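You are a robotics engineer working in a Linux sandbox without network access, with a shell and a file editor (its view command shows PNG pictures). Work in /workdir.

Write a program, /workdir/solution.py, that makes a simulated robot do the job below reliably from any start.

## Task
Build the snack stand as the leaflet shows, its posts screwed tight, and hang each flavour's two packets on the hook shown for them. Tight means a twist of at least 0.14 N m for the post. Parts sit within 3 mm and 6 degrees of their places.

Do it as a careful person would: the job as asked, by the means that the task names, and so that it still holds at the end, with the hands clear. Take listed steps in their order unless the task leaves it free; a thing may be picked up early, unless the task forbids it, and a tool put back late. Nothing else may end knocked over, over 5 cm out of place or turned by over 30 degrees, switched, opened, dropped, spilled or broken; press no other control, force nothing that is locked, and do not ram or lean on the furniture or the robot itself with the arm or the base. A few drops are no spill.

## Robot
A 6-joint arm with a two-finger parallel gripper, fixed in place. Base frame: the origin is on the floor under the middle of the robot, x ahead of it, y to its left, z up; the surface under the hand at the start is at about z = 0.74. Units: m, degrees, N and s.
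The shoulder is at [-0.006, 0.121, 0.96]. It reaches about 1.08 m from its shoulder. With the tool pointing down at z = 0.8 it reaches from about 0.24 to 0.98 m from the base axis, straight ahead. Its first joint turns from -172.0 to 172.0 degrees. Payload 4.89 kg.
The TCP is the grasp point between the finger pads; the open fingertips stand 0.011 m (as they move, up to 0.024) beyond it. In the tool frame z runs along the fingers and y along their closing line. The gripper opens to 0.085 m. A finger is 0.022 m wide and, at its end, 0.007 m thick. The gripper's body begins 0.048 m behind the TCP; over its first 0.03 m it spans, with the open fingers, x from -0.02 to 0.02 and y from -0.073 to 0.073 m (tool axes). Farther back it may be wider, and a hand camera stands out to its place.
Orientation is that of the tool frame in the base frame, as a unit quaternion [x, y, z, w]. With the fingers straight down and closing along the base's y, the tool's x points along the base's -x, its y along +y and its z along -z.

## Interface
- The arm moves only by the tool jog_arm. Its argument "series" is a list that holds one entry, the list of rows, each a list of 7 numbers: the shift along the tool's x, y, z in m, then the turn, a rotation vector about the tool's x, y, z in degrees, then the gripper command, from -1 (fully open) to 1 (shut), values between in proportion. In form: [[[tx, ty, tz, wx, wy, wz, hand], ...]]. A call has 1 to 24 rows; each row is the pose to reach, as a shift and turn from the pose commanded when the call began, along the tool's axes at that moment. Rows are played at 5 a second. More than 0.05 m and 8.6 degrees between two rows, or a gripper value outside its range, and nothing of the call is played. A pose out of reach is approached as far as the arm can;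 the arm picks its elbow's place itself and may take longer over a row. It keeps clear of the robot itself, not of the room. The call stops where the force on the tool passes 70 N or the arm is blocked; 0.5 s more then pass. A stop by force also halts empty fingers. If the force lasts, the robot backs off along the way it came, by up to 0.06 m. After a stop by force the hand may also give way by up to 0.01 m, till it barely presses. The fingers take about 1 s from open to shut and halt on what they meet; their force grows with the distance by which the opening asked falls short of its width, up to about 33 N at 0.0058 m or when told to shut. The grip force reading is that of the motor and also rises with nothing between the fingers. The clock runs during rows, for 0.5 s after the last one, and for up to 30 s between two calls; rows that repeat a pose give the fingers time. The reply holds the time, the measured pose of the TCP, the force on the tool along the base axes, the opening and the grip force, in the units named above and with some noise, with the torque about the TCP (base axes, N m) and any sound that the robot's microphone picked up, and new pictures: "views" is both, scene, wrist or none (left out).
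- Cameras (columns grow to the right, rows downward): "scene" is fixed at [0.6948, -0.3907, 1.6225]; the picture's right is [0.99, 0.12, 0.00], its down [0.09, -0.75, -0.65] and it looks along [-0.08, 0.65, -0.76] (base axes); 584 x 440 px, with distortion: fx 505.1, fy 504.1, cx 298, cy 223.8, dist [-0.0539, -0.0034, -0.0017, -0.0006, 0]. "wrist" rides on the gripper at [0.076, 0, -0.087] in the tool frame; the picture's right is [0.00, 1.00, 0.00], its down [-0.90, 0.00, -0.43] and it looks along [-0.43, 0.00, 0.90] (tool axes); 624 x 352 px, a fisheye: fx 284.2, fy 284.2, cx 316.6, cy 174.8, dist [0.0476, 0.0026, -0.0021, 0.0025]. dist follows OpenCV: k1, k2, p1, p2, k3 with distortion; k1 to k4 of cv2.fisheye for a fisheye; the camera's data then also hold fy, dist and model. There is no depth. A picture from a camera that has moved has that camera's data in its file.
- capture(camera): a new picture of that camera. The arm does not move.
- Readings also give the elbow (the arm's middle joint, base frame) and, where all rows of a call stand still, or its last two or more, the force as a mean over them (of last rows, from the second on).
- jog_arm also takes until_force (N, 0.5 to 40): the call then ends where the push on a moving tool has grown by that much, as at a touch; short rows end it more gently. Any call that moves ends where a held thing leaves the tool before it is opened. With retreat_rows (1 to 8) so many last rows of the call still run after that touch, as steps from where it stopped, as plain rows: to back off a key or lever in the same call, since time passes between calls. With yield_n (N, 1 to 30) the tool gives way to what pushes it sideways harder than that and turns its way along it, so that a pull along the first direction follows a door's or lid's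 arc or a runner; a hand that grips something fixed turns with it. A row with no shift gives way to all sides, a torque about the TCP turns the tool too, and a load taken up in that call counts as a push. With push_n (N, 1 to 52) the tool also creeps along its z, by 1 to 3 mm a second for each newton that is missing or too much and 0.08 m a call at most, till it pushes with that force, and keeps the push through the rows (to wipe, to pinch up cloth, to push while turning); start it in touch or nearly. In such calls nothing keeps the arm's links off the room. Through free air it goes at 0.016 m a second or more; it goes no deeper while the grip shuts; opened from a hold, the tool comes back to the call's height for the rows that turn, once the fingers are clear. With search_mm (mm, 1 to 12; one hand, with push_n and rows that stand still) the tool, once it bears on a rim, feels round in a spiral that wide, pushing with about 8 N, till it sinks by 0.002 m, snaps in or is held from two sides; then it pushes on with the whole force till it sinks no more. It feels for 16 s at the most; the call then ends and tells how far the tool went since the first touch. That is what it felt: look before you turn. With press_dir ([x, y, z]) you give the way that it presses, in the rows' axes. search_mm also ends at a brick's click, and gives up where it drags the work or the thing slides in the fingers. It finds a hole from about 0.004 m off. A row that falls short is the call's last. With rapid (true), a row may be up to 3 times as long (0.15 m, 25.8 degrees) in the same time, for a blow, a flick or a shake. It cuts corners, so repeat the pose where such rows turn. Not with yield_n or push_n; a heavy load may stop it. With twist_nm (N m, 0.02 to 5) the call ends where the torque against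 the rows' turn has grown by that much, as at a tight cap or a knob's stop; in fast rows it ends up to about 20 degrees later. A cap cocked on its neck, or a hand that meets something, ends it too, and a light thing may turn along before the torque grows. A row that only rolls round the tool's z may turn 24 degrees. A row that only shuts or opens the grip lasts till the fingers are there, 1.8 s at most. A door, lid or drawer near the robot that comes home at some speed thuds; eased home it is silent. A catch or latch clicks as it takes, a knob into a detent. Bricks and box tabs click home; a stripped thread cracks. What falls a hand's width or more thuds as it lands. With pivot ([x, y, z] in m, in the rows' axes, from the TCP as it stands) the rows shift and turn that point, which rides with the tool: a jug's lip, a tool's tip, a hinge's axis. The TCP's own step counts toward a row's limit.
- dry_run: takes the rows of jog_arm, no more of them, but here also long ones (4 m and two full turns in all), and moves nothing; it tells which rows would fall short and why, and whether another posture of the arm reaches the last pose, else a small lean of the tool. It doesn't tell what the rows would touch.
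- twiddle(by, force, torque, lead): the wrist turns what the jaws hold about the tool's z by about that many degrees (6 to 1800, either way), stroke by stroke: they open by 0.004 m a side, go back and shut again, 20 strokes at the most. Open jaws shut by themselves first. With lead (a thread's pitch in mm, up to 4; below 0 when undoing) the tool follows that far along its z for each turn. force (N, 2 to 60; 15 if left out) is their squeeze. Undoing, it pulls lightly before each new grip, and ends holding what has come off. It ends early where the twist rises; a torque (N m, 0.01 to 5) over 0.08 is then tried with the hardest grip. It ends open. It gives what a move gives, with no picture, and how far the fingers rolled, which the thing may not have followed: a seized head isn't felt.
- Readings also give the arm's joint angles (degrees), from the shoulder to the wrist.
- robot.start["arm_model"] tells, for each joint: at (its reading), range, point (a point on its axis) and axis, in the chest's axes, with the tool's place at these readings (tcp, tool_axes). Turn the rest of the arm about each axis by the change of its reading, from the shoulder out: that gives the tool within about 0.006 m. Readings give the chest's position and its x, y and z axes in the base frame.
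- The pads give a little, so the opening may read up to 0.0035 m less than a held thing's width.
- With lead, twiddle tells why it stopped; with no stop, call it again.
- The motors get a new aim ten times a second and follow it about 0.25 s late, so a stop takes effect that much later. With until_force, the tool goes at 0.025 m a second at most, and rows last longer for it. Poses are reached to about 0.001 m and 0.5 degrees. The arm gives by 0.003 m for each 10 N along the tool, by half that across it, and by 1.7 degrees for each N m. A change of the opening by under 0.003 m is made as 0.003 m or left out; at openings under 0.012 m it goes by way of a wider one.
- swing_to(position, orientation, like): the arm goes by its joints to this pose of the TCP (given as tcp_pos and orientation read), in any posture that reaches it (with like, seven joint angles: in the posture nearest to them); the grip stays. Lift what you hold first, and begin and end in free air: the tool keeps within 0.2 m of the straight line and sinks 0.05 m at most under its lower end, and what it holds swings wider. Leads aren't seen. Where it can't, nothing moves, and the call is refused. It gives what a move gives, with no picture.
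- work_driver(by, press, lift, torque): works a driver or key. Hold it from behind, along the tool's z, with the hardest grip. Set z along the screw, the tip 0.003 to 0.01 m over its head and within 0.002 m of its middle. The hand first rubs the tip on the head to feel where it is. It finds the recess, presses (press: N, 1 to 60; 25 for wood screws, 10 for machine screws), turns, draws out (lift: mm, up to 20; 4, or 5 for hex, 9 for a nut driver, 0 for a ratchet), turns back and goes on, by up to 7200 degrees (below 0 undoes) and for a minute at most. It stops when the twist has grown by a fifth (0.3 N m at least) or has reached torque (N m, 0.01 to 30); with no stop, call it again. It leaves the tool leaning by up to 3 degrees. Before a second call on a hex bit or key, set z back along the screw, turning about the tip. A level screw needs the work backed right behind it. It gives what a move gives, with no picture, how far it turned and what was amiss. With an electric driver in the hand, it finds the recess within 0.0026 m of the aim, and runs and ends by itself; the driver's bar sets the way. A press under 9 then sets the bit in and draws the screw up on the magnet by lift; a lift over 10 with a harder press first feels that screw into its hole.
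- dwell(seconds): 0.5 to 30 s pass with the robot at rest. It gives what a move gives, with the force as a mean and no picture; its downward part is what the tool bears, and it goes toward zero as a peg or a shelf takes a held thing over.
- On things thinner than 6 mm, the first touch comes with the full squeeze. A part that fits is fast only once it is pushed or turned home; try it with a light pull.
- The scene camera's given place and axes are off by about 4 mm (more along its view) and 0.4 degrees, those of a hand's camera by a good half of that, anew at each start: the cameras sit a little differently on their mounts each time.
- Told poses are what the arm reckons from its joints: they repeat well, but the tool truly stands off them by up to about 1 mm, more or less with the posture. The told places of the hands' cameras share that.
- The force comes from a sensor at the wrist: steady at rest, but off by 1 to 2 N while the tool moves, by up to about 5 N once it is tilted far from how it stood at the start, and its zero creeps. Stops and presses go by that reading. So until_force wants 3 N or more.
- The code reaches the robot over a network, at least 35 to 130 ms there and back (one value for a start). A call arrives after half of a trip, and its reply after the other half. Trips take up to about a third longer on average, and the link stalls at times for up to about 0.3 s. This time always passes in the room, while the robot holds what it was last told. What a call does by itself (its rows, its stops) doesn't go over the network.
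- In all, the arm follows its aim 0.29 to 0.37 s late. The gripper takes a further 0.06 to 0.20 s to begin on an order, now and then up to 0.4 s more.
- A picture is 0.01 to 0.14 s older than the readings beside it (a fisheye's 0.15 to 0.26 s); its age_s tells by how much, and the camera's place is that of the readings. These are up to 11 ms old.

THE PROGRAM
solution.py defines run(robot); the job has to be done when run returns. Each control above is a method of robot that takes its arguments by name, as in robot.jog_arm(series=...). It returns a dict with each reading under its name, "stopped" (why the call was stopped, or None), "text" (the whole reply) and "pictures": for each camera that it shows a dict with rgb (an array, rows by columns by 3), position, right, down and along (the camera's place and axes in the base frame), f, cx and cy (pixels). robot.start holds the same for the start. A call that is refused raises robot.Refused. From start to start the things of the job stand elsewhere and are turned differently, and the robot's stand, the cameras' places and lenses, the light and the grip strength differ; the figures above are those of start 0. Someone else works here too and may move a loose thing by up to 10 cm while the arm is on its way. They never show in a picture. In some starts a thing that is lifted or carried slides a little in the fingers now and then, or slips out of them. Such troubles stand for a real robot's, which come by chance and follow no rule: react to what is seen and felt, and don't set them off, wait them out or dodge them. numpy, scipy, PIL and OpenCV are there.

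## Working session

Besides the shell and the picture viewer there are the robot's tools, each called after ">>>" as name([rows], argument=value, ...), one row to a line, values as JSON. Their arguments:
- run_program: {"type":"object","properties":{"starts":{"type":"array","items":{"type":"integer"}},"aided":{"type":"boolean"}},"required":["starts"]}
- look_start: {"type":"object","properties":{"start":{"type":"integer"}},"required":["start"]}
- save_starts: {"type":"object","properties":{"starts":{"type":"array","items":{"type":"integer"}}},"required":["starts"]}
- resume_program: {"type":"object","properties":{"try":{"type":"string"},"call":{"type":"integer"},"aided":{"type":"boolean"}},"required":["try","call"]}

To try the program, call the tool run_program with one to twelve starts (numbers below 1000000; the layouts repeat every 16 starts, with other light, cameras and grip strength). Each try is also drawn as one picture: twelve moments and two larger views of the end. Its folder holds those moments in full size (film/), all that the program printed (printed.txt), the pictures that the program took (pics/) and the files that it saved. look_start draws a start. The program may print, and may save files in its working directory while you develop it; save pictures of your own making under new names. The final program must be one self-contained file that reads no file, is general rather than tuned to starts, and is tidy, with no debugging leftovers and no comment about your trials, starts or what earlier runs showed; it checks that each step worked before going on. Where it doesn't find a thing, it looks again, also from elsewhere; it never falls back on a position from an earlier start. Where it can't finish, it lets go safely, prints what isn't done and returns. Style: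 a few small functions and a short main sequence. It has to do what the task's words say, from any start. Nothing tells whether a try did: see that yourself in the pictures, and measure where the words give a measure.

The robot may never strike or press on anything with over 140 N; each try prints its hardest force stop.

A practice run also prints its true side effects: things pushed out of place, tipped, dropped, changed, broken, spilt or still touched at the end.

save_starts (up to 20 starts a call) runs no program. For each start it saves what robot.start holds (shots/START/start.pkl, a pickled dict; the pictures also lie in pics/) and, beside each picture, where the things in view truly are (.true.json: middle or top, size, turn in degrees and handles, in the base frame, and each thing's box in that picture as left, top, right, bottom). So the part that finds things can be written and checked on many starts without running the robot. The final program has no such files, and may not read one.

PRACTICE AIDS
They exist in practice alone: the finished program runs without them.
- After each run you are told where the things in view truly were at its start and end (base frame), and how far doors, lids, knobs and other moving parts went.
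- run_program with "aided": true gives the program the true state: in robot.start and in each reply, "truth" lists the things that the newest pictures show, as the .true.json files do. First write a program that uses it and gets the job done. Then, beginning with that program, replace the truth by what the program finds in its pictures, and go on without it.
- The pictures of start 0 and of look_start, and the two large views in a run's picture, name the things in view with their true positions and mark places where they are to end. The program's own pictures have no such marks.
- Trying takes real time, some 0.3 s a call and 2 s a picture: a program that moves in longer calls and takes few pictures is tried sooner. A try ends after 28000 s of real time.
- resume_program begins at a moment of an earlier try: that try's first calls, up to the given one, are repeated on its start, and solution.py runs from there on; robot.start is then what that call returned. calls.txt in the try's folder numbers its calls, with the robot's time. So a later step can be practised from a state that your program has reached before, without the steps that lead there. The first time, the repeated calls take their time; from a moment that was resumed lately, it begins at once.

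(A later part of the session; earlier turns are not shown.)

```bash
cd /workdir; cat src/a_head.py src/b_shapes.py src/c_view.py
```

```text
"""Builds the snack stand: posts, rail, hooks, two rounds of packets, head sign.

Every thing is a set of coloured convex parts. The same parts are used to find it
in the hand camera's pictures, to measure it in the fingers, and to keep clear of it.
Poses are 4 x 4 matrices in metres; shapes and offsets are written in millimetres.
"""
import itertools
from functools import cached_property, lru_cache

import cv2
import numpy as np
from scipy.spatial import ConvexHull
from scipy.spatial.transform import Rotation

cv2.setNumThreads(1)

MM = 0.001
TABLE = 0.74
UP = np.array([0.0, 0.0, 1.0])
FLAVOURS = ("blue", "black", "orange")  # aloo, pudina, ratlami: left to right on the leaflet
SEATS = (-79, 0, 79)


class Trouble(Exception):
    """A step did not work out."""


# ---------------------------------------------------------------- poses

def pose(position=(0, 0, 0), rotation=np.eye(3)):
    matrix = np.eye(4)
    matrix[:3, :3], matrix[:3, 3] = rotation, position
    return matrix


def shift(x=0, y=0, z=0):
    return pose(np.array([x, y, z]) * MM)


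def turn(axis, degrees):
    c, s = np.cos(np.radians(degrees)), np.sin(np.radians(degrees))
    i, j = {"x": (1, 2), "y": (2, 0), "z": (0, 1)}[axis]
    matrix = np.eye(4)
    matrix[i, i], matrix[i, j], matrix[j, i], matrix[j, j] = c, -s, s, c
    return matrix


def twist(step):
    """The pose given by a shift in millimetres and a rotation vector in degrees."""
    return pose(np.array(step[:3]) * MM, cv2.Rodrigues(np.radians(np.array(step[3:], float)))[0])


def untwist(matrix):
    return np.r_[matrix[:3, 3] / MM, Rotation.from_matrix(matrix[:3, :3]).as_rotvec(degrees=True)]


def inverse(matrix):
    return pose(-matrix[:3, 3] @ matrix[:3, :3], matrix[:3, :3].T)


def carry(matrix, points):
    return points @ matrix[:3, :3].T + matrix[:3, 3]


def unit(vectors):
    return vectors / (np.linalg.norm(vectors, axis=-1, keepdims=True) + 1e-12)


def cross(a, b):
    return np.array([a[1] * b[2] - a[2] * b[1], a[2] * b[0] - a[0] * b[2], a[0] * b[1] - a[1] * b[0]])


def bearing(vector):
    return np.degrees(np.arctan2(vector[1], vector[0]))


def angle(a, b):
    return np.degrees(np.arccos(np.clip(unit(a) @ unit(b), -1, 1)))


# ---------------------------------------------------------------- shapes

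class Part:
    """A convex piece of one colour. Pieces without a colour only hide and block."""

    def __init__(self, colour, corners):
        self.colour = colour
        self.hull = ConvexHull(np.array(corners, float) * MM)
        self.corners = self.hull.points[self.hull.vertices]
        self.planes = np.unique(self.hull.equations.round(6), axis=0)
        self.centre = self.corners.mean(0)
        self.radius = np.linalg.norm(self.corners - self.centre, axis=1).max()

    @cached_property
    def skin(self):
        """Points spread over the surface, the closer the smaller the piece is."""
        spacing, triangles = max(4 * MM, self.radius / 16), self.hull.points[self.hull.simplices]
        points = []
        for triangle in triangles:
            n = int(np.linalg.norm(triangle - np.roll(triangle, 1, 0), axis=1).max() / spacing) + 1
            points.append(np.array([(i, j, n - i - j) for i in range(n + 1) for j in range(n + 1 - i)]) @ triangle / n)
        points = np.concatenate([self.corners, *points])
        return points[np.unique((points / spacing).round(), axis=0, return_index=True)[1]]

    def outline(self, eye):
        """Both ends of the edges that bound the piece as seen from eye."""
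        hull = self.hull
        facing = hull.equations[:, :3] @ eye + hull.equations[:, 3] > 0
        face, corner = np.nonzero(facing[:, None] & ~facing[hull.neighbors])
        return [hull.points[hull.simplices[face, (corner + k) % 3]] for k in (1, 2)]


def grid(*values):
    return list(itertools.product(*map(np.atleast_1d, values)))


def box(colour, xs, ys, zs):
    return Part(colour, grid(xs, ys, zs))


def rod(colour, start, end, diameter, end_diameter=None):
    axis = unit(np.subtract(end, start))
    a = unit(np.cross(axis, np.eye(3)[np.argmin(abs(axis))]))
    phases = np.arange(16)[:, None] * np.pi / 8
    ring = 0.506 * (np.cos(phases) * a + np.sin(phases) * np.cross(axis, a))
    return Part(colour, np.r_[start + ring * diameter, end + ring * (end_diameter or diameter)])


def pouch(colour, *sections):
    """A stretch of a packet's body from (height, thickness) sections shaped like a lens."""
    return Part(colour, [(x, side * (1 + (thickness / 2 - 1) * (1 - (x / 29) ** 2)), z)
                         for z, thickness in sections for x in np.linspace(-29, 29, 7) for side in (-1, 1)])


def sheet(xs, heights):
    """Points on the leaflet, which leans back."""
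    return [(x, height / 2 - 96, height * 0.866) for x in xs for height in heights]


def packet_parts(colour):
    return [box(colour, (-29, 29), (-1, 1), (78, 108)), pouch(colour, (78, 2), (66, 11), (54, 15)),
            pouch("white", (54, 15), (43, 17)), pouch(colour, (43, 17), (0, 17)),
            rod("not " + colour, (0, -0.1, 93), (0, 0.1, 93), 11.2)]


ENDS = (-118, 118)
SHAPES = {
    "foot": [box("red", (-135, 135), (-62.5, 62.5), (4, 8))]
    + [rod("not red", (x, 37.5, 8), (x, 37.5, 23), 8) for x in ENDS],
    "post": [rod("not red", (0, 0, 0), (0, 0, 114), 16), rod("black", (0, 0, 114), (0, 0, 130), 25),
             rod("metal", (0, 0, 130), (0, 0, 159), 9), rod("metal", (0, 0, 159), (0, 0, 167), 9, 4)],
    "rail": [box("red", (-110, 110), (-3, 3), (0, 20))] + [rod("red", (x, 0, 0), (x, 0, 20), 19) for x in ENDS]
    + [box(None, (x + d - 1.5, x + d + 1.5), (-3, 3), (20, 24)) for x in SEATS for d in (-12, 12)],
    "hook": [box("metal", (-9, 9), (-2.5, 2.5), (2, 17)), box("metal", (-9, 9), (-6.5, 6.5), (-19, 2)),
             rod("metal", (0, -6, -11), (0, -70, -11), 4), rod("metal", (0, -70, -11), (0, -82, -7.5), 4)],
    "sign": [box("yellow", (-128, 128), (-2, 2), (20, 73))]
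    + [rod("yellow", (x, 0, 0), (x, 0, 20), 17) for x in ENDS],
    "hook board": [box("wood", (-135, 135), (-125, 125), (0, 10)), box(None, (-105, 105), (-34, -28), (10, 40))],
    "packet board": [box("wood", (-125, 125), (-110, 110), (0, 10))]
    + [box(None, (-120, 120), (y - 18, y + 18), (10, 28)) for y in (-80, -5)],
    "leaflet": [Part(None, [*sheet((-210, 210), (0, 306)), (-210, 97, 0), (210, 97, 0)]),
                Part("red", [*sheet((73, 196), (20, 76)), (135, -73, 42.5)])],
    **{colour: packet_parts(colour) for colour in FLAVOURS},
}


def fingertip(width):
    """How far the fingertips stand beyond the TCP at this opening."""
    return 24.5 - 57.15 + np.sqrt(57.15 ** 2 - (width / 2 - 5.3) ** 2)


@lru_cache(None)
def hand_parts(width):
    """Pads, fingers, links and palm in the tool's frame at an opening in whole millimetres."""
    half, tip = width / 2 + 0.15, fingertip(width)
    pad = [(-11, tip), (7, tip), (11, tip - 3.7), (11, tip - 37.5), (-11, tip - 37.5)]
    links = [(8, [(half + 7, tip - 6), (half + 13, tip - 8), (half + 14, tip - 40), (half + 7, tip - 40)]),
             (14, [(half + 2, tip - 39), (half + 31, tip - 41), (half + 31, tip - 54), (half + 2, tip - 54)]),
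             (20, [(half + 1, tip - 44), (half + 13, tip - 40), (20, -95), (6, -95)]),
             (14, [(half + 20, tip - 48), (half + 31, tip - 48), (68, -95), (50, -100)])]
    return ([Part("black", [(x, side * y, z) for x, z in pad for y in (half, half + 6.5)]) for side in (-1, 1)]
            + [Part(None, [(x, side * y, z) for x in (-depth, depth) for y, z in outline])
               for side in (-1, 1) for depth, outline in links]
            + [box(None, (-21, 21), (-40, 40), (-100, -57))])


class Thing:
    def __init__(self, kind, where, parts=None):
        self.kind, self.pose = kind, where
        self.parts = parts or SHAPES[kind]

    def point(self, x=0, y=0, z=0):
        return carry(self.pose, np.array([x, y, z]) * MM)

    def centre(self):
        corners = np.concatenate([part.corners for part in self.parts])
        return carry(self.pose, (corners.min(0) + corners.max(0)) / 2)

    def skin(self):
        return carry(self.pose, np.concatenate([part.skin for part in self.parts]))

    def set_on_table(self):
        """Lets a thing that is seen at the table's height rest just on it."""
        gap = self.skin()[:, 2].min() - TABLE
        if gap < 3 * MM:
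            self.pose = pose(-gap * UP) @ self.pose

    def distances(self, points):
        """How far each point is outside the thing, in millimetres; a little less near corners."""
        local, least = carry(inverse(self.pose), points), np.full(len(points), 50 * MM)
        for part in self.parts:
            near = np.nonzero(((local - part.centre) ** 2).sum(1) < (part.radius + 30 * MM) ** 2)[0]
            least[near] = np.minimum(least[near], (part.planes[:, :3] @ local[near].T + part.planes[:, 3:]).max(0))
        return least / MM


# ---------------------------------------------------------------- pictures

# Each colour as soft ranges (out, in, in, out) of hue, saturation, value and chroma, the table being grey.
COLOURS = {
    "red": dict(hue=(-35, -25, 7, 12), saturation=(0.15, 0.3), chroma=(0.08, 0.16)),
    "orange": dict(hue=(5, 10, 20, 25), saturation=(0.15, 0.3), chroma=(0.08, 0.16)),
    "wood": dict(hue=(20, 25, 37, 42), saturation=(0.18, 0.28), chroma=(0.05, 0.1)),
    "yellow": dict(hue=(36, 42, 85, 95), saturation=(0.3, 0.45), chroma=(0.06, 0.12)),
    "blue": dict(hue=(214, 220, 250, 265), saturation=(0.17, 0.28), chroma=(0.06, 0.12)),
    "black": dict(value=(0.58, 0.38), chroma=(0.16, 0.1)),
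    "white": dict(saturation=(0.25, 0.15), value=(0.4, 0.6)),
    "metal": dict(saturation=(0.3, 0.12), value=(0.25, 0.4)),
    "table": dict(saturation=(0.08, 0.04), value=(0.4, 0.55)),
}


class Lens:
    """What is learnt about the hand camera: its true seat and the table's colour in it."""

    def __init__(self):
        self.seat = np.eye(4)
        self.grey = np.full(3, 175.0)

    def balance(self, views):
        """Takes the commonest pale colour next to the colourful things for the table's."""
        samples = []
        for view in views:
            _, saturation, value = cv2.split(cv2.cvtColor(view.rgb, cv2.COLOR_RGB2HSV))
            near = cv2.dilate(((saturation > 110) & (value > 80)).astype(np.uint8), np.ones((41, 41)))
            samples.append(cv2.blur(view.rgb, (5, 5))[(near > 0) & (saturation < 70) & (value > 90)][::5])
        pale = np.concatenate(samples).astype(float)
        tint = pale[:, [0, 2]] / pale[:, [1]]
        counts, *bins = np.histogram2d(*tint.T, bins=60, range=[(0.7, 1.3)] * 2)
        peak = np.unravel_index(cv2.blur(counts, (3, 3)).argmax(), counts.shape)
        common = abs(tint - [edges[i] + 0.005 for edges, i in zip(bins, peak)]).max(1) < 0.025
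        self.grey = np.percentile(pale[common], 65, axis=0)
        for view in views:
            view.maps.clear()


class View:
    """One picture of the hand camera, with the hand's place."""

    def __init__(self, reply, lens):
        self.data = reply["pictures"]["wrist"]
        self.rgb, self.lens, self.maps = self.data["rgb"], lens, {}
        axes = np.array([self.data[name] for name in ("right", "down", "along")]).T
        self.told = pose(self.data["position"], Rotation.from_matrix(axes).as_matrix())
        self.hand = Thing("hand", tool_pose(reply), hand_parts(round(reply["gripper_width"] / MM)))

    @property
    def eye(self):
        return (self.told @ self.lens.seat)[:3, 3]

    def project(self, points):
        x, y, z = np.moveaxis(carry(inverse(self.told @ self.lens.seat), points), -1, 0)
        radius = np.hypot(x, y) + 1e-9
        a = np.minimum(np.arctan2(radius, z), 1.5)
        scale = a * np.polyval([*self.data["dist"][3::-1], 1], a * a) / radius
        return np.stack([self.data["f"] * x * scale + self.data["cx"],
                         self.data["fy"] * y * scale + self.data["cy"]], -1)

    def map(self, colour):
        """How well each pixel fits a colour, 0 to 255; "clear" is what the hand leaves open."""
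        if colour.startswith("not "):
            return 255 - self.map(colour[4:])
        if colour not in self.maps:
            self.maps[colour] = self.clear_area() if colour == "clear" else self.colour_area(colour)
        return self.maps[colour]

    def colour_area(self, colour):
        balanced = cv2.GaussianBlur((self.rgb / self.lens.grey).astype(np.float32), (3, 3), 0.6)
        hue, saturation, value = cv2.split(cv2.cvtColor(balanced, cv2.COLOR_RGB2HSV))
        measures = dict(hue=(hue + 60) % 360 - 60, saturation=saturation, value=value, chroma=saturation * value)
        fit = 255.0
        for name, bounds in COLOURS[colour].items():
            for out, within in (bounds[:2], bounds[:-3:-1])[:len(bounds) // 2]:
                fit = fit * np.clip((measures[name] - out) / (within - out), 0, 1)
        return fit.astype(np.uint8)

    def clear_area(self):
        area = np.zeros(self.rgb.shape[:2], np.uint8)
        cv2.circle(area, (round(self.data["cx"]), round(self.data["cy"])), 305, 255, -1)
        for part in self.hand.parts:
            corners = self.project(carry(self.hand.pose, part.corners)).round().astype(np.int32)
            cv2.fillConvexPoly(area, cv2.convexHull(corners), 0)
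        return cv2.erode(area, np.ones((5, 5)), borderValue=0)


def tool_pose(reply):
    return pose(reply["tcp_pos"], Rotation.from_quat(reply["orientation"]).as_matrix())


def sample(image, pixels):
    pixels = pixels.astype(np.float32)
    return cv2.remap(image, pixels[..., 0], pixels[..., 1], cv2.INTER_LINEAR).astype(np.float32)


def first_hits(eye, rays, things):
    """How far each ray goes till it meets a part, and that part's colour."""
    distance, colour = np.full(len(rays), np.inf), np.full(len(rays), None)
    for thing in things:
        start, along = carry(inverse(thing.pose), eye), rays @ thing.pose[:3, :3]
        for part in thing.parts:
            offset = part.centre - start
            near = np.nonzero(offset @ offset - (along @ offset) ** 2 < part.radius ** 2)[0]
            if len(near):
                slope = along[near] @ part.planes[:, :3].T + 1e-12
                reach = -(part.planes[:, :3] @ start + part.planes[:, 3]) / slope
                enter = np.where(slope < 0, reach, 0).max(1)
                hit = (enter < np.where(slope > 0, reach, np.inf).min(1)) & (enter < distance[near])
                distance[near[hit]] = enter[hit]
                colour[near[hit]] = "black" if thing.kind == "hand" else part.colour
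    return distance, colour


# ---------------------------------------------------------------- measuring by outlines

class Outline:
    """The points of a thing's outline that a view should show against another colour."""

    def __init__(self, thing, view, others):
        self.thing, self.view = thing, view
        eye = carry(inverse(thing.pose), view.eye)
        points, outward, owners = [], [], []
        for part in (part for part in thing.parts if part.colour):
            a, b = part.outline(eye)
            spacing = max(0.014 * np.linalg.norm(part.centre - eye), part.radius / 20)
            ends = np.r_[0, np.cumsum(np.linalg.norm(b - a, axis=1))]
            steps = np.interp(np.arange(spacing / 2, ends[-1], spacing), ends, np.arange(len(ends)))
            edge = steps.astype(int)
            spots = a[edge] + (b - a)[edge] * (steps % 1)[:, None]
            across = unit(np.cross((b - a)[edge], spots - eye))
            points.append(spots)
            outward.append(across * np.sign((across * (spots - part.centre)).sum(1))[:, None])
            owners += [part] * len(spots)
        points, colours = np.concatenate(points), np.array([part.colour for part in owners])
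        distance = np.linalg.norm(points - eye, axis=1)
        outward = np.concatenate(outward) * distance[:, None] / view.data["f"]
        keep = sample(view.map("clear"), view.project(carry(thing.pose, points))[None])[0] > 250
        keep |= thing is view.hand
        scene = list(dict.fromkeys([thing, view.hand, *others]))
        for side in (-1, 2.5):
            depth, colour = first_hits(view.eye, unit(carry(thing.pose, points + side * outward) - view.eye), scene)
            keep &= depth > distance - np.where((side < 0) & (colour == colours), 25, 4) * MM
        keep &= np.array([own == f"not {behind}" if own.startswith("not ") else own != behind
                          for own, behind in zip(colours, colour)])
        self.points, self.outward, self.colours = points[keep], outward[keep], colours[keep]
        self.owners = np.array([id(part) for part in owners])[keep]

    def pixels(self, offset=0):
        return self.view.project(carry(self.thing.pose, self.points + offset))

    def match(self, reach):
        """Looks across the outline, reach pixels each way, for the edge with the right colour inside."""
        pixels = self.pixels()
        self.normals = unit(self.pixels(self.outward) - pixels)
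        offsets = np.arange(-reach - 2, reach + 2.1, 0.5)
        lines = pixels[:, None] + self.normals[:, None] * offsets[:, None]
        shades = sample(self.view.rgb, lines) / self.view.lens.grey
        contrast = np.linalg.norm(shades[:, 5:-3] - shades[:, 3:-5], axis=2)
        fits = np.zeros(lines.shape[:2])
        for colour in set(self.colours):
            fits[self.colours == colour] = sample(self.view.map(colour), lines[self.colours == colour]) / 255
        score = contrast * np.clip(fits[:, :-8] - 0.8 * fits[:, 8:], 0, 1)
        best = (score / (1 + (offsets[4:-4] / reach) ** 2)).argmax(1)
        rows = np.arange(len(best))
        around = np.clip(best[:, None] + np.arange(-3, 4), 0, contrast.shape[1] - 1)
        weights = contrast[rows[:, None], around]
        weights = np.clip(weights - 0.6 * weights.max(1, keepdims=True), 1e-9, None)
        found = (offsets[4:-4][around] * weights).sum(1) / weights.sum(1)
        self.targets, self.valid = pixels + self.normals * found[:, None], score[rows, best] > 0.02

    def errors(self):
        return ((self.pixels() - self.targets) * self.normals).sum(1)[self.valid]


def adjust(outlines, place, spreads, reaches):
    """Finds the step for place(step) that lays the outlines on their edges; spreads bound each value."""
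    spreads = np.array(spreads, float)
    step, free = np.zeros(len(spreads)), np.nonzero(spreads)[0]

    def errors(trial):
        place(trial)
        return np.concatenate([outline.errors() for outline in outlines])

    for reach in reaches:
        for outline in outlines:
            outline.match(reach)
        error = errors(step)
        slopes = np.array([errors(step + 0.1 * np.eye(len(step))[i]) - error for i in free]).T / 0.1
        prior, change = np.diag(4 / spreads[free] ** 2), np.zeros(len(free))
        for tolerance in np.geomspace(reach, reach / 4, 5):
            weighted = slopes.T / (1 + ((error + slopes @ change) / tolerance) ** 2) ** 2
            change = -np.linalg.solve(weighted @ slopes + prior, weighted @ error + prior @ step[free])
        step[free] += change
        place(step)


def found_share(outlines):
    """How much of the outlines lies on edges; small parts count as much as large ones."""
    owners, counts = np.unique(np.concatenate([outline.owners for outline in outlines]), return_counts=True)
    hits = np.concatenate([outline.owners[outline.valid][abs(outline.errors()) < 1.2] for outline in outlines])
    return np.average((hits == owners[:, None]).sum(1) / counts, weights=np.minimum(counts, 15))


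def outlines_of(things, views, scene):
    outlines = (Outline(thing, view, scene) for thing in things for view in views)
    return [outline for outline in outlines if len(outline.points) > 2]


def measure(group, views, scene, spreads, frame=None, reaches=(6, 4, 2, 2)):
    """Moves a rigid group of things onto its outline and tells what share of the outline was found.

    The spreads are the likely shifts (mm) and turns (degrees) along the frame's axes.
    The share is nan for a group that is out of sight.
    """
    frame = pose(group[0].centre()) if frame is None else frame
    relative = [inverse(frame) @ thing.pose for thing in group]
    outlines = outlines_of(group, views, scene + group)

    def place(step):
        moved = frame @ twist(step)
        for thing, local in zip(group, relative):
            thing.pose = moved @ local

    if sum(len(outline.points) for outline in outlines) < 15:
        return np.nan
    adjust(outlines, place, spreads, reaches)
    return found_share(outlines)


def calibrate(lens, foot, views):
    """Finds the camera's true seat from the open fingers and from the foot, seen from many sides."""
    for reaches in ((12, 8, 5, 3), (3, 2, 2)):
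        outlines = outlines_of([foot], views, []) + [Outline(view.hand, view, []) for view in views]
        seat, start = lens.seat, foot.pose

        def place(step):
            lens.seat = seat @ twist(step[:6])
            foot.pose = start @ shift(*step[6:8]) @ turn("z", step[8])

        adjust(outlines, place, (10, 10, 10, 2, 2, 2, 20, 20, 5), reaches)
```

```bash
cd /workdir; cat src/d_search.py src/e_arm.py
```

```text
# ---------------------------------------------------------------- searching

def around(half_x, half_y, z, count=4):
    xs, ys = np.linspace(-half_x, half_x, count + 2)[1:-1], np.linspace(-half_y, half_y, count + 2)[1:-1]
    return grid((-half_x, half_x), ys, z) + grid(xs, (-half_y, half_y), z)


def packet_probes(colour):
    return [(colour, 3, grid((-24, -12, 12, 24), 0, (84, 102))), (colour, 2, grid((-23, 23), 0, (33, 66))),
            ("white", 1, grid((-20, -10, 0, 10, 20), 0, 48)),
            ("not " + colour, 3, grid((-37, 37), 0, (66, 102)) + grid((-20, 0, 20), 0, 118))]


# Spots on and beside each thing, as (colour, weight, points), that tell it from others.
PROBES = {
    "foot": [("red", 2, around(129, 57, 8)), ("not red", 2, around(142, 69, 8)),
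             ("white", 1, grid(range(-50, 51, 10), -45, 8))],
    "post": [("black", 3, around(7, 7, 122, 2)), ("not black", 2, around(22, 22, 122, 2)),
             ("metal", 1, grid(0, 0, 152))],
    "rail": [("red", 1, grid(np.linspace(-123, 123, 12), 0, 12)),
             ("not red", 1, grid((-90, -30, 30, 90), (-16, 16), 12) + grid((-135, 135), 0, 12))],
    "hook": [("metal", 2, grid((-5, 5), 0, (0, 12))), ("metal", 2, grid(0, range(-75, -20, 10), -11)),
             ("not metal", 3, grid((-18, 18), 0, 12) + grid((-10, 10), (-70, -50, -30), -11))],
    "sign": [("yellow", 1, grid(np.linspace(-123, 123, 8), 0, (26, 68)) + grid(ENDS, 0, 10)),
             ("not yellow", 1, grid((-136, 136), 0, 68) + grid((-90, -30, 30, 90), 0, 86))],
    "hook board": [("wood", 1, around(129, 119, 10)), ("not wood", 1, around(142, 132, 10))],
    "packet board": [("wood", 1, around(119, 104, 10)), ("not wood", 1, around(132, 117, 10))],
    "leaflet": [("red", 2, sheet((-135, 0, 85, 135, 185), [25])), ("red", 1, sheet((-135, 0, 135), [112])),
                ("white", 2, sheet((-190, -80, -55, 55), (25, 112)))],
    **{colour: packet_probes(colour) for colour in FLAVOURS},
}

ON_BOARD = shift(z=10)
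RESTS = {
    "foot": [shift()], "hook board": [shift()], "packet board": [shift()], "leaflet": [shift()],
    "post": [ON_BOARD], "rail": [ON_BOARD], "sign": [ON_BOARD], "hook": [shift(z=40) @ turn("x", 2)],
    **{colour: [shift(z=5), shift(0, -54, 12) @ turn("x", -90)] for colour in FLAVOURS},
}


class Chart:
    """Colours over a square of the table, level by level, as the views agree on them."""

    CELL = 3 * MM

    def __init__(self, views, centre, half):
        self.views, self.levels, self.size = views, {}, int(2 * half / self.CELL)
        self.corner = np.array(centre[:2]) - half

    def level(self, colour, height):
        if (colour, height) not in self.levels:
            steps = np.arange(0, self.size + 2, 3) * self.CELL
            xs, ys = np.meshgrid(self.corner[0] + steps, self.corner[1] + steps, indexing="ij")
            points = np.stack([xs, ys, np.full_like(xs, TABLE + height * MM)], -1)
            fine = np.stack(np.meshgrid(*[np.arange(self.size) / 3] * 2), -1)
            total, seen = 0.0, 0.3
            for view in self.views:
                pixels = sample(view.project(points).astype(np.float32), fine)
                clear = sample(view.map("clear"), pixels) / 255
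                total, seen = total + clear * sample(view.map(colour), pixels), seen + clear
            self.levels[colour, height] = (total / seen).astype(np.uint8)
        return self.levels[colour, height]

    def matches(self, kind, rest):
        """Sets the thing's first probe on each cell of its colour and gives the best poses with their scores."""
        groups = [(colour, weight, carry(rest, np.array(points) * MM)) for colour, weight, points in PROBES[kind]]
        anchor, total = groups[0][2][0] * (1, 1, 0), sum(weight for _, weight, _ in groups)
        extent = max(np.linalg.norm((points - anchor)[:, :2], axis=1).max() for _, _, points in groups)
        border = int(extent / self.CELL) + 2
        levels = [[np.pad(self.level(colour, 2 * round(z / MM / 2)), border) for z in points[:, 2]]
                  for colour, _, points in groups]
        cells = np.flatnonzero(cv2.dilate(levels[0][0], np.ones((3, 3))) > 70)
        width = self.size + 2 * border
        best, yaws = np.zeros((2, len(cells)))
        for yaw in np.linspace(0, 360, int(extent * 900), endpoint=False):
            score, spin = 1.0, turn("z", yaw)[:2, :3].T / self.CELL
            for maps, (_, weight, points) in zip(levels, groups):
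                offsets = ((points - anchor) @ spin).round().astype(int) @ (width, 1)
                hits = sum(level.take(cells + offset).astype(np.uint16) for level, offset in zip(maps, offsets))
                score = score * (0.05 + hits / np.float32(268 * len(maps))) ** (weight / total)
            yaws[score > best] = yaw
            best = np.maximum(best, score)
        places = self.corner + (np.c_[divmod(cells, width)] - border) * self.CELL
        return [(best[i], pose([*places[i], TABLE]) @ turn("z", yaws[i]) @ pose(-anchor) @ rest)
                for i in np.argsort(-best)[:1500] if best[i] > 0.35]

    def guesses(self, kind):
        """The likeliest distinct poses of such a thing, best first."""
        found = sorted((match for rest in RESTS[kind] for match in self.matches(kind, rest)), key=lambda m: -m[0])
        marks = np.concatenate([part.corners[:1] for part in SHAPES[kind]])
        taken = np.zeros((0, *marks.shape))
        for score, where in found:
            spots = carry(where, marks)
            if (np.linalg.norm(taken - spots, axis=2).max(1) > 20 * MM).all():
                taken = np.r_[taken, [spots]]
                yield score, where


FIXTURES = ("packet board", "hook board", "leaflet")
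LEVEL = (10, 10, 0, 0, 0, 10)
SURE, LIKELY = 0.7, 0.45


def overlaps(thing, others):
    skin, below = thing.skin(), () if thing.kind in FIXTURES else FIXTURES + ("foot",)
    return any((other.distances(skin) < 2).mean() > 0.2 for other in others if other.kind not in below)


def fit(thing, views, scene):
    """Settles a guess on its outline and tells the share found."""
    spreads = (10, 10, 5, 5, 5, 10) if thing.kind in FLAVOURS else (10, 10, 3, 1, 1, 10)
    if thing.kind in FIXTURES + ("foot",):
        spreads = LEVEL
    measure([thing], views, scene, spreads)
    share = measure([thing], views, scene, spreads, reaches=(3, 2))
    if spreads is not LEVEL:
        thing.set_on_table()
    return share


def find(kind, count, chart, known):
    """Up to count things of a kind that fit the pictures and are none of the known ones."""
    found, fair = [], []
    guesses = ((score, Thing(kind, where)) for score, where in itertools.islice(chart.guesses(kind), 100)
               if kind not in FIXTURES or angle(where[:3, 1], where[:3, 3] * (1, 1, 0)) < 90)
    fresh = (guess for guess in guesses if not overlaps(guess[1], known + found))
    for score, thing in itertools.islice(fresh, 6 + 2 * count):
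        share = fit(thing, chart.views, known + found)
        if share > SURE and not overlaps(thing, known + found):
            found.append(thing)
        elif share > LIKELY:
            fair.append((share + score / 2, thing))
        if len(found) == count:
            break
    for _, thing in sorted(fair, key=lambda pair: -pair[0]):
        if len(found) < count and not overlaps(thing, known + found):
            found.append(thing)
    return found


# ---------------------------------------------------------------- the arm

DOWN = turn("y", 180)
SHOULDER = np.array([0.06, 0.0, 0.96])
STRETCH, ROLL = 0.812, 168
WIDE = 85


class Posture:
    """How the arm stands for a pose of the tool."""

    def __init__(self, tool):
        outer = tool[:3, 3] - 0.2422 * tool[:3, 2]
        x, y, _ = outer - SHOULDER
        swing = np.arctan2(y, x) - np.arcsin(0.134 / max(np.hypot(x, y), 0.134))
        self.side = np.array([-np.sin(swing), np.cos(swing), 0])
        link = unit(cross(tool[:3, 2], self.side))
        self.wrist = np.array([outer, outer - 0.1 * link, outer - 0.1 * link - 0.134 * self.side])
        self.stretch = np.linalg.norm(self.wrist[2] - SHOULDER)
        self.roll = np.degrees(np.arctan2(link @ tool[:3, 1], -link @ tool[:3, 0]))
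        self.possible = (0.25 < self.stretch < STRETCH and abs(self.roll) < ROLL
                         and abs(tool[:3, 2] @ self.side) < 0.87 and tool[2, 2] < -0.45)


def rolled(tool, roll):
    return tool @ turn("z", roll - Posture(tool).roll)


def lifted(tool, load, height):
    """The pose raised till the load's points are at that height, leaning outward where the arm is too short."""
    points = carry(tool, load)
    pivot, side = pose(points[points[:, 2].argmin()]), Posture(tool).side
    for lean in range(45):
        high = pivot @ twist([0, 0, 0, *(-lean * side)]) @ inverse(pivot) @ tool
        high[2, 3] += max(height - carry(high, load)[:, 2].min(), 0)
        if Posture(high).stretch < STRETCH:
            break
    return high


def ascent(tool, load, height):
    """Poses straight up from this one till the load is at that height."""
    lowest = carry(tool, load)[:, 2].min()
    levels = np.linspace(lowest, height, max(int((height - lowest) / 0.04) + 2, 0))
    return [tool] + [lifted(tool, load, level) for level in levels[1:]]


def crossing(start, end):
    """Poses from one place to another that keep the wrist's roll within its range."""
    ends = np.array([[*tool[:3, 3], *tool[:3, 2], Posture(tool).roll] for tool in (start, end)])
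    change = ends[1] - ends[0]
    turning = np.hypot(abs(change[6]) + abs(bearing(start[:3, 3]) - bearing(end[:3, 3])), angle(*ends[:, 3:6]))
    for values in np.linspace(*ends, int(max(np.linalg.norm(change[:3]) / 0.042, turning / 6)) + 2):
        z = unit(values[3:6])
        y = unit(cross(z, (1, 0, 0)))
        yield rolled(pose(values[:3], np.c_[cross(y, z), y, z]), values[6])


class Arm:
    """Moves the robot and keeps track of the pose and opening that it was told."""

    def __init__(self, robot):
        self.robot, self.reply, self.opening = robot, robot.start, WIDE
        self.aim = self.tool

    @property
    def tool(self):
        return tool_pose(self.reply)

    @property
    def width(self):
        return self.reply["gripper_width"] / MM

    def jog(self, poses, views="none", **guard):
        """One call; tells whether it ended at a touch that was asked for."""
        steps = [untwist(inverse(self.aim) @ tool) for tool in poses]
        rows = [[*map(float, step * (MM, MM, MM, 1, 1, 1)), 1 - 2 * self.opening / WIDE] for step in steps]
        self.reply = self.robot.jog_arm(series=[rows], views=views, **guard)
        stopped = self.reply["stopped"]
        self.aim = self.tool if stopped else poses[-1]
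        if stopped and "as much as was asked" not in stopped:
            raise Trouble(stopped)
        return bool(stopped)

    def follow(self, poses, stride=45, **guard):
        """Goes through the poses in strides of so many millimetres; tells whether a touch ended it."""
        rows = []
        for start, end in zip([self.aim, *poses], poses):
            step = untwist(inverse(start) @ end)
            effort = max(np.linalg.norm(step[:3]) / stride, np.linalg.norm(step[3:]) / 6.5)
            rows += [start @ twist(step * share) for share in np.linspace(0, 1, int(effort + 1.999))[1:]]
        return any(self.jog(rows[first:first + 22], **guard) for first in range(0, len(rows), 22))

    def settle(self, tool):
        """Goes to a pose nearby and corrects what the readings show to be left."""
        self.follow([tool], stride=15)
        for _ in range(4):
            self.jog([tool] * 2)
            error = untwist(inverse(self.aim) @ self.tool)
            size = max(np.linalg.norm(error[:3]), 1.5 * np.linalg.norm(error[3:]))
            if size < 0.35:
                break
            self.aim = self.aim @ twist(error * (1 if size > 1.2 else 0.6))

    def grip(self, opening):
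        self.opening = opening
        self.jog([self.aim] * 3)

    def picture(self):
        self.jog([self.aim] * 2, views="wrist")
        return self.reply

    def tighten(self):
        """Screws down what is between the fingers; tells whether it came tight."""
        self.reply = self.robot.twiddle(by=1800, lead=1.25, torque=0.2, force=20)
        self.aim, self.opening = self.tool, round(self.width)
        return "rose to the torque" in self.reply["text"]
```

```bash
cd /workdir; cat src/f_plan.py src/g_bench.py
```

```text
# ---------------------------------------------------------------- planning

# The camera, the housing opposite it and the wrist, in the tool's frame.
BULK = [box(None, (30, 97), (-16, 16), (-122, -76)), box(None, (-58, -30), (-25, 25), (-135, -74)),
        rod(None, (0, 0, -72), (0, 0, -300), 84)]
MARGINS = {"leaflet": 20, "foot": 0.5, "hook board": 0.5, "packet board": 0.5}


@lru_cache(None)
def hand_corners(opening):
    return np.concatenate([part.corners for part in hand_parts(opening) + BULK])


class Grasp:
    """A way to hold a thing: the fingertips go bite millimetres past a point on it, turned and tilted."""

    def __init__(self, kind, point, yaw, tilt, width, bite, cost):
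        self.kind, self.width, self.cost = kind, width, cost
        self.closing = width - 4 if kind in FLAVOURS and width > 20 else 0
        self.opening, self.release = width + (10 if width > 50 else 16), max(width + 8, 14)
        tip = fingertip(self.closing or width)
        self.tool = shift(*point) @ turn("z", yaw) @ turn("y", tilt) @ DOWN @ shift(z=bite - tip)

    @cached_property
    def back(self):
        """The step back along the fingers that takes them clear of the thing."""
        points = Thing(self.kind, inverse(self.tool)).skin() / MM
        return shift(z=points[abs(points[:, 0]) < 14, 2].min() - fingertip(self.opening) - 14)


@lru_cache(None)
def grasps(kind):
    if kind == "post":
        return [Grasp(kind, (0, 0, 122), yaw, tilt, 25, 13, abs(tilt) / 10)
                for yaw, tilt in grid(range(0, 360, 30), (0, -10, 10, -20, 20, -30, 30, -45, 45))]
    if kind in ("rail", "sign"):
        height, width, bite = (10, 6, 5) if kind == "rail" else (58, 4, 12)
        return [Grasp(kind, (x if yaw else -x, 0, height), yaw, tilt, width, bite, abs(tilt) / 10 + (50 - x) / 25)
                for x, yaw, tilt in grid((50, 0, -50), (0, 180), (0, -15, 15))]
    if kind == "hook":
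        return [Grasp(kind, (0, 0, 10), yaw, tilt, 18 if yaw % 180 else 5, 4, abs(tilt) / 10 + yaw % 180 / 60)
                for yaw, tilt in grid((0, 90, 180, 270), (0, -15, 15))]
    from_top = [Grasp(kind, (0, y, 96), yaw, tilt, 58, 8, abs(tilt) / 10 + abs(y) / 10)
                for y, yaw, tilt in grid((0, -3, 3), (90, 270), (0, -15, 15, -30, 30, -45, 45))]
    by_seal = [Grasp(kind, (0, 0, 98), yaw, tilt, 2, 8, 8 + abs(tilt) / 10)
               for yaw, tilt in grid((0, 180), (0, -20, 20, -40, 40))]
    from_face = []
    for z, yaw, side, lean in grid((12, 28, 45, 62, 76), (90, 270), (-1, 1), (-50, -40, -25, 0, 20, 30, 40, 50)):
        sine, cosine = np.sin(np.radians(lean)), np.cos(np.radians(lean))
        bite = (7 - 11 * abs(sine)) / cosine  # the pads' lower corners just clear what the packet lies on
        from_face.append(Grasp(kind, (0, 0, z + bite * sine - 11 * cosine * np.sign(lean)), yaw, side * (90 - lean),
                               58, bite, 5 + abs(lean - 40) / 40 + abs(z - 45) / 15))
    return from_top + by_seal + from_face


class Goal:
    """Where a thing is to go: its poses on the way in, from a look at a distance to its rest, on a base."""

    def __init__(self, way, base=None, seat=None, cost=0):
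        self.way, self.base, self.seat, self.cost = way, base, seat, cost

    def poses(self):
        return [self.base.pose @ step for step in self.way] if self.base else self.way


class Room:
    """Tells where the hand and the wrist may go among the things."""

    def __init__(self, stand, others, ceiling):
        self.things, self.others, self.ceiling = stand + others, others, ceiling
        self.margins = [-1 if thing.kind in FLAVOURS and thing in stand else MARGINS.get(thing.kind, 1.5)
                        for thing in self.things]
        self.skins = [thing.skin() for thing in self.things]
        self.bounds = [(skin.min(0) - 0.06, skin.max(0) + 0.06) for skin in self.skins]

    def allows(self, tool, opening, apart_from=None):
        posture, corners = Posture(tool), carry(tool, hand_corners(opening))
        wrist = np.r_[posture.wrist, (posture.wrist[1:] + posture.wrist[:-1]) / 2]
        if not posture.possible or corners[:, 2].min() < TABLE or wrist[:, 2].min() < TABLE + 0.07:
            return False
        hand, both = Thing("hand", tool, hand_parts(opening) + BULK), np.r_[corners, wrist]
        for thing, margin, skin, (low, high) in zip(self.things, self.margins, self.skins, self.bounds):
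            if thing is not apart_from and (both.max(0) > low).all() and (both.min(0) < high).all():
                gaps = (hand.distances(skin).min(), thing.distances(corners).min(),
                        np.linalg.norm(skin[:, None] - wrist, axis=2).min() / MM - 60)
                if min(gaps) < margin:
                    return False
        return True

    def allows_leaving(self, tool, grasp, opening, apart_from=None):
        """Whether the open hand can draw back from this pose and rise."""
        way = [tool, tool @ twist(untwist(grasp.back) / 2), tool @ grasp.back]
        return (all(self.allows(step, opening, apart_from) for step in way)
                and all(self.allows(step, opening, apart_from)
                        for step in ascent(way[-1], hand_corners(opening), self.ceiling)[1:]))

    def allows_taking(self, thing, grasp):
        tool, closed = thing.pose @ grasp.tool, round(grasp.closing or grasp.width)
        return (all(self.allows(shift(z=z) @ tool, closed, thing) for z in (30, 0))
                and self.allows_leaving(tool, grasp, grasp.opening))

    def allows_putting(self, thing, grasp, goal, held):
        """held is the tool's pose in the thing's frame."""
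        tools = [step @ held for step in goal.poses()]
        swept = np.concatenate([Thing(thing.kind, step).skin() for step in goal.poses()[:2]])
        return (all(Posture(tool).possible for tool in tools)
                and all(other.distances(swept).min() > 3 for other in self.others if other is not thing)
                and all(self.allows(tool, round(grasp.closing or grasp.width), thing) for tool in tools[::-1])
                and self.allows_leaving(tools[-1], grasp, grasp.release, thing))

    def plan(self, choices):
        """The cheapest thing, grasp and goal that work together, out of (thing, goals) pairs."""
        options = []
        for thing, goals in choices:
            for grasp in grasps(thing.kind):
                taking = Posture(thing.pose @ grasp.tool)
                for goal in goals if taking.possible else ():
                    putting = goal.poses()[-1] @ grasp.tool
                    if putting[2, 2] < -0.45:
                        roll = Posture(putting).roll
                        cost = grasp.cost + goal.cost + (abs(taking.roll) + abs(roll) + abs(taking.roll - roll)) / 1000
                        options.append((cost, thing, grasp, goal))
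        allows_taking = lru_cache(None)(self.allows_taking)
        for _, thing, grasp, goal in sorted(options, key=lambda option: option[0]):
            if allows_taking(thing, grasp) and self.allows_putting(thing, grasp, goal, grasp.tool):
                return thing, grasp, goal
        return None


# ---------------------------------------------------------------- keeping track of the things

COUNTS = {**dict.fromkeys(FIXTURES, 1), "post": 2, "rail": 1, "sign": 1, "hook": 3, **dict.fromkeys(FLAVOURS, 2)}
# Where the camera looks from on a tour: (yaw, pitch, distance) for each of three things.
TOUR = {"hook board": [(-20, 0, 0.37), (40, -10, 0.35)],
        "foot": [(110, 0, 0.36), (10, 20, 0.4), (0, -15, 0.33), (-110, 0, 0.36)],
        "packet board": [(-90, 0, 0.42), (-30, 10, 0.42), (30, 0, 0.42), (90, 0, 0.42)]}
GONE = 0.35


class Bench:
    """The things on the table as last seen, and the hand that moves among them."""

    def __init__(self, robot):
        self.arm, self.lens = Arm(robot), Lens()
        self.stand, self.others = [], []  # the stand begins with its foot
        self.held = self.grasp = self.hold = self.table = None

    @property
    def things(self):
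        return self.stand + self.others

    def missing(self):
        counts = {kind: count - sum(thing.kind == kind for thing in self.things) for kind, count in COUNTS.items()}
        return {kind: count for kind, count in counts.items() if count > 0}

    def ceiling(self):
        """The height above which everything but the leaflet is cleared."""
        return TABLE + (0.26 if any(thing.kind == "sign" for thing in self.stand) else 0.205)

    def room(self):
        return Room(self.stand, self.others, self.ceiling())

    def load(self):
        """Points of the hand and of what it holds, in the tool's frame."""
        corners = [carry(inverse(self.hold), part.corners) for part in self.held.parts] if self.held else []
        return np.concatenate([hand_corners(self.arm.opening), *corners])

    def rise(self):
        self.arm.follow(ascent(self.arm.aim, self.load(), self.ceiling()), stride=30)

    def travel(self, tool, opening=None, descend=True):
        """Goes up, across above everything, and down to the pose."""
        self.rise()
        self.arm.opening = opening or self.arm.opening
        load, height = self.load(), self.ceiling()
        down = ascent(lifted(tool, load, 0), load, height)[::-1]
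        self.arm.follow([lifted(step, load, height) for step in crossing(self.arm.aim, down[0])])
        if descend:
            self.arm.follow(down, stride=30)

    def look(self):
        view = View(self.arm.picture(), self.lens)
        if self.held:
            self.held.pose = view.hand.pose @ inverse(self.hold)
        return view

    def view(self, target, yaw, pitch, distance):
        """A picture of a point, taken toward the bearing yaw."""
        tool = turn("z", yaw) @ DOWN @ turn("y", -pitch)
        tool[:3, 3] = target - tool[:3, :3] @ (np.array([-0.43, 0, 0.903]) * distance + (0.076, 0, -0.087))
        self.travel(rolled(tool, np.clip(Posture(tool).roll, -150, 150)), WIDE, descend=False)
        return self.look()

    def tour(self, turned=0):
        views = []
        for kind, stations in TOUR.items():
            for thing in (thing for thing in self.things if thing.kind == kind):
                target = thing.point(z=25)
                views += [self.view(target, bearing(target) + yaw + turned, *rest) for yaw, *rest in stations]
        return views

    def survey(self):
        """Finds the foot and the boards from high up, then everything from nearer by."""
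        views = []
        for bearings in ((60, 20, -20), (-60, 0, 40, 100)):
            views += [self.view(carry(turn("z", yaw), np.array([0.75, 0, TABLE])), yaw, 5, 0.58) for yaw in bearings]
            self.lens.balance(views)
            chart = Chart(views, (0.3, 0), 1.0)
            self.stand = find("foot", 1, chart, [])
            self.others = [thing for kind in FIXTURES[:2] for thing in find(kind, 1, chart, self.stand)]
            if len(self.things) == 3:
                break
        if not self.stand:
            raise Trouble("the foot is nowhere to be seen")
        views = self.tour()
        self.lens.balance(views)
        calibrate(self.lens, self.stand[0], views)
        self.others, self.table = [], Chart(views, self.stand[0].point(), 0.62)
        self.search(self.table)
        self.locate_stand(self.table)
        if self.missing():
            self.search(Chart(self.tour(turned=35), self.stand[0].point(), 0.7))

    def search(self, chart):
        for kind, count in self.missing().items():
            self.others += find(kind, count, chart, self.things)

    def locate_stand(self, chart):
        """Sets the stand, with all that is on it, where and which way round it fits best."""
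        relative = [inverse(self.stand[0].pose) @ thing.pose for thing in self.stand]
        places, trials = [self.stand[0].pose] + [where for _, where in itertools.islice(chart.guesses("foot"), 1)], []
        for place, yaw in itertools.product(places, (0, 180)):
            group = [Thing(thing.kind, place @ turn("z", yaw) @ local) for thing, local in zip(self.stand, relative)]
            trials.append((np.nan_to_num(measure(group, chart.views, self.others, LEVEL)), group))
        share, group = max(trials, key=lambda trial: trial[0])
        if share < GONE:
            raise Trouble("the stand is nowhere to be seen")
        for thing, twin in zip(self.stand, group):
            thing.pose = twin.pose

    def is_gone(self, thing, views):
        """Whether the views should show the thing where it was, and do not."""
        scene = [other for other in self.things if other is not thing]
        return measure([Thing(thing.kind, thing.pose)], views, scene, (4, 4, 1, 1, 1, 4)) < GONE

    def review(self, place):
        """Looks round a place, and then further, for whatever is no longer where it was."""
        place = np.r_[place[:2], TABLE + 0.02]
        for wide in (False, True):
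            views = self.tour(turned=35) if wide else [
                self.view(place, bearing(place) + yaw, 0, 0.4) for yaw in (-80, 0, 80)]
            chart = Chart(views, self.stand[0].point(), 0.7) if wide else Chart(views, place, 0.33)
            self.others = [thing for thing in self.others if not self.is_gone(thing, views)]
            if np.linalg.norm(self.stand[0].point() - place) < 0.25 or wide:
                self.locate_stand(chart)
            self.search(chart)
            if not self.missing():
                break

    def parkings(self, thing):
        """Goals on the bare table, well within reach and away from the stand."""
        chart = self.table
        bare = (cv2.blur(chart.level("table", 0), (5, 5)) > 130).astype(np.uint8)
        for other in self.things:
            if other is not thing:
                cells = cv2.convexHull(((other.skin()[:, 1::-1] - chart.corner[::-1]) / chart.CELL).astype(np.int32))
                cv2.fillConvexPoly(bare, cells, 0)
                cv2.polylines(bare, [cells], True, 0, 40 if other.kind == "foot" else 1)
        gaps = cv2.distanceTransform(bare, cv2.DIST_L2, 5) * chart.CELL
        spots = chart.corner + np.argwhere(gaps[::6, ::6] > 0.03) * 6 * chart.CELL
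        spots = spots[abs(np.linalg.norm(spots, axis=1) - 0.66) < 0.17]
        goals = []
        for (cost, rest), yaw in itertools.product(PARKED[thing.kind], range(0, 360, 30)):
            turned = turn("z", yaw) @ rest
            cells = ((spots[:, None] + Thing(thing.kind, turned).skin()[::7, :2] - chart.corner) / chart.CELL).astype(int)
            room = gaps[tuple(np.clip(cells, 0, chart.size - 1).T)].min(0)
            costs = np.linalg.norm(spots - self.stand[0].point()[:2], axis=1) - 10 * np.minimum(room, 0.05) + 0.5
            goals += [Goal([pose([*spots[i], TABLE + z * MM]) @ turned for z in (50, 8, 0)], cost=cost + costs[i])
                      for i in np.argsort(costs)[[0, 12]] if room[i] > 0.02]
        return goals


PARKED = {"post": [(0, shift())], "rail": [(0, shift())], "sign": [(0, shift())], "hook": [(0, shift(z=19))],
          **{colour: [(0, shift()), (10, shift(0, -54, 8.5) @ turn("x", -90)), (10, shift(0, 54, 8.5) @ turn("x", 90))]
             for colour in FLAVOURS}}
```

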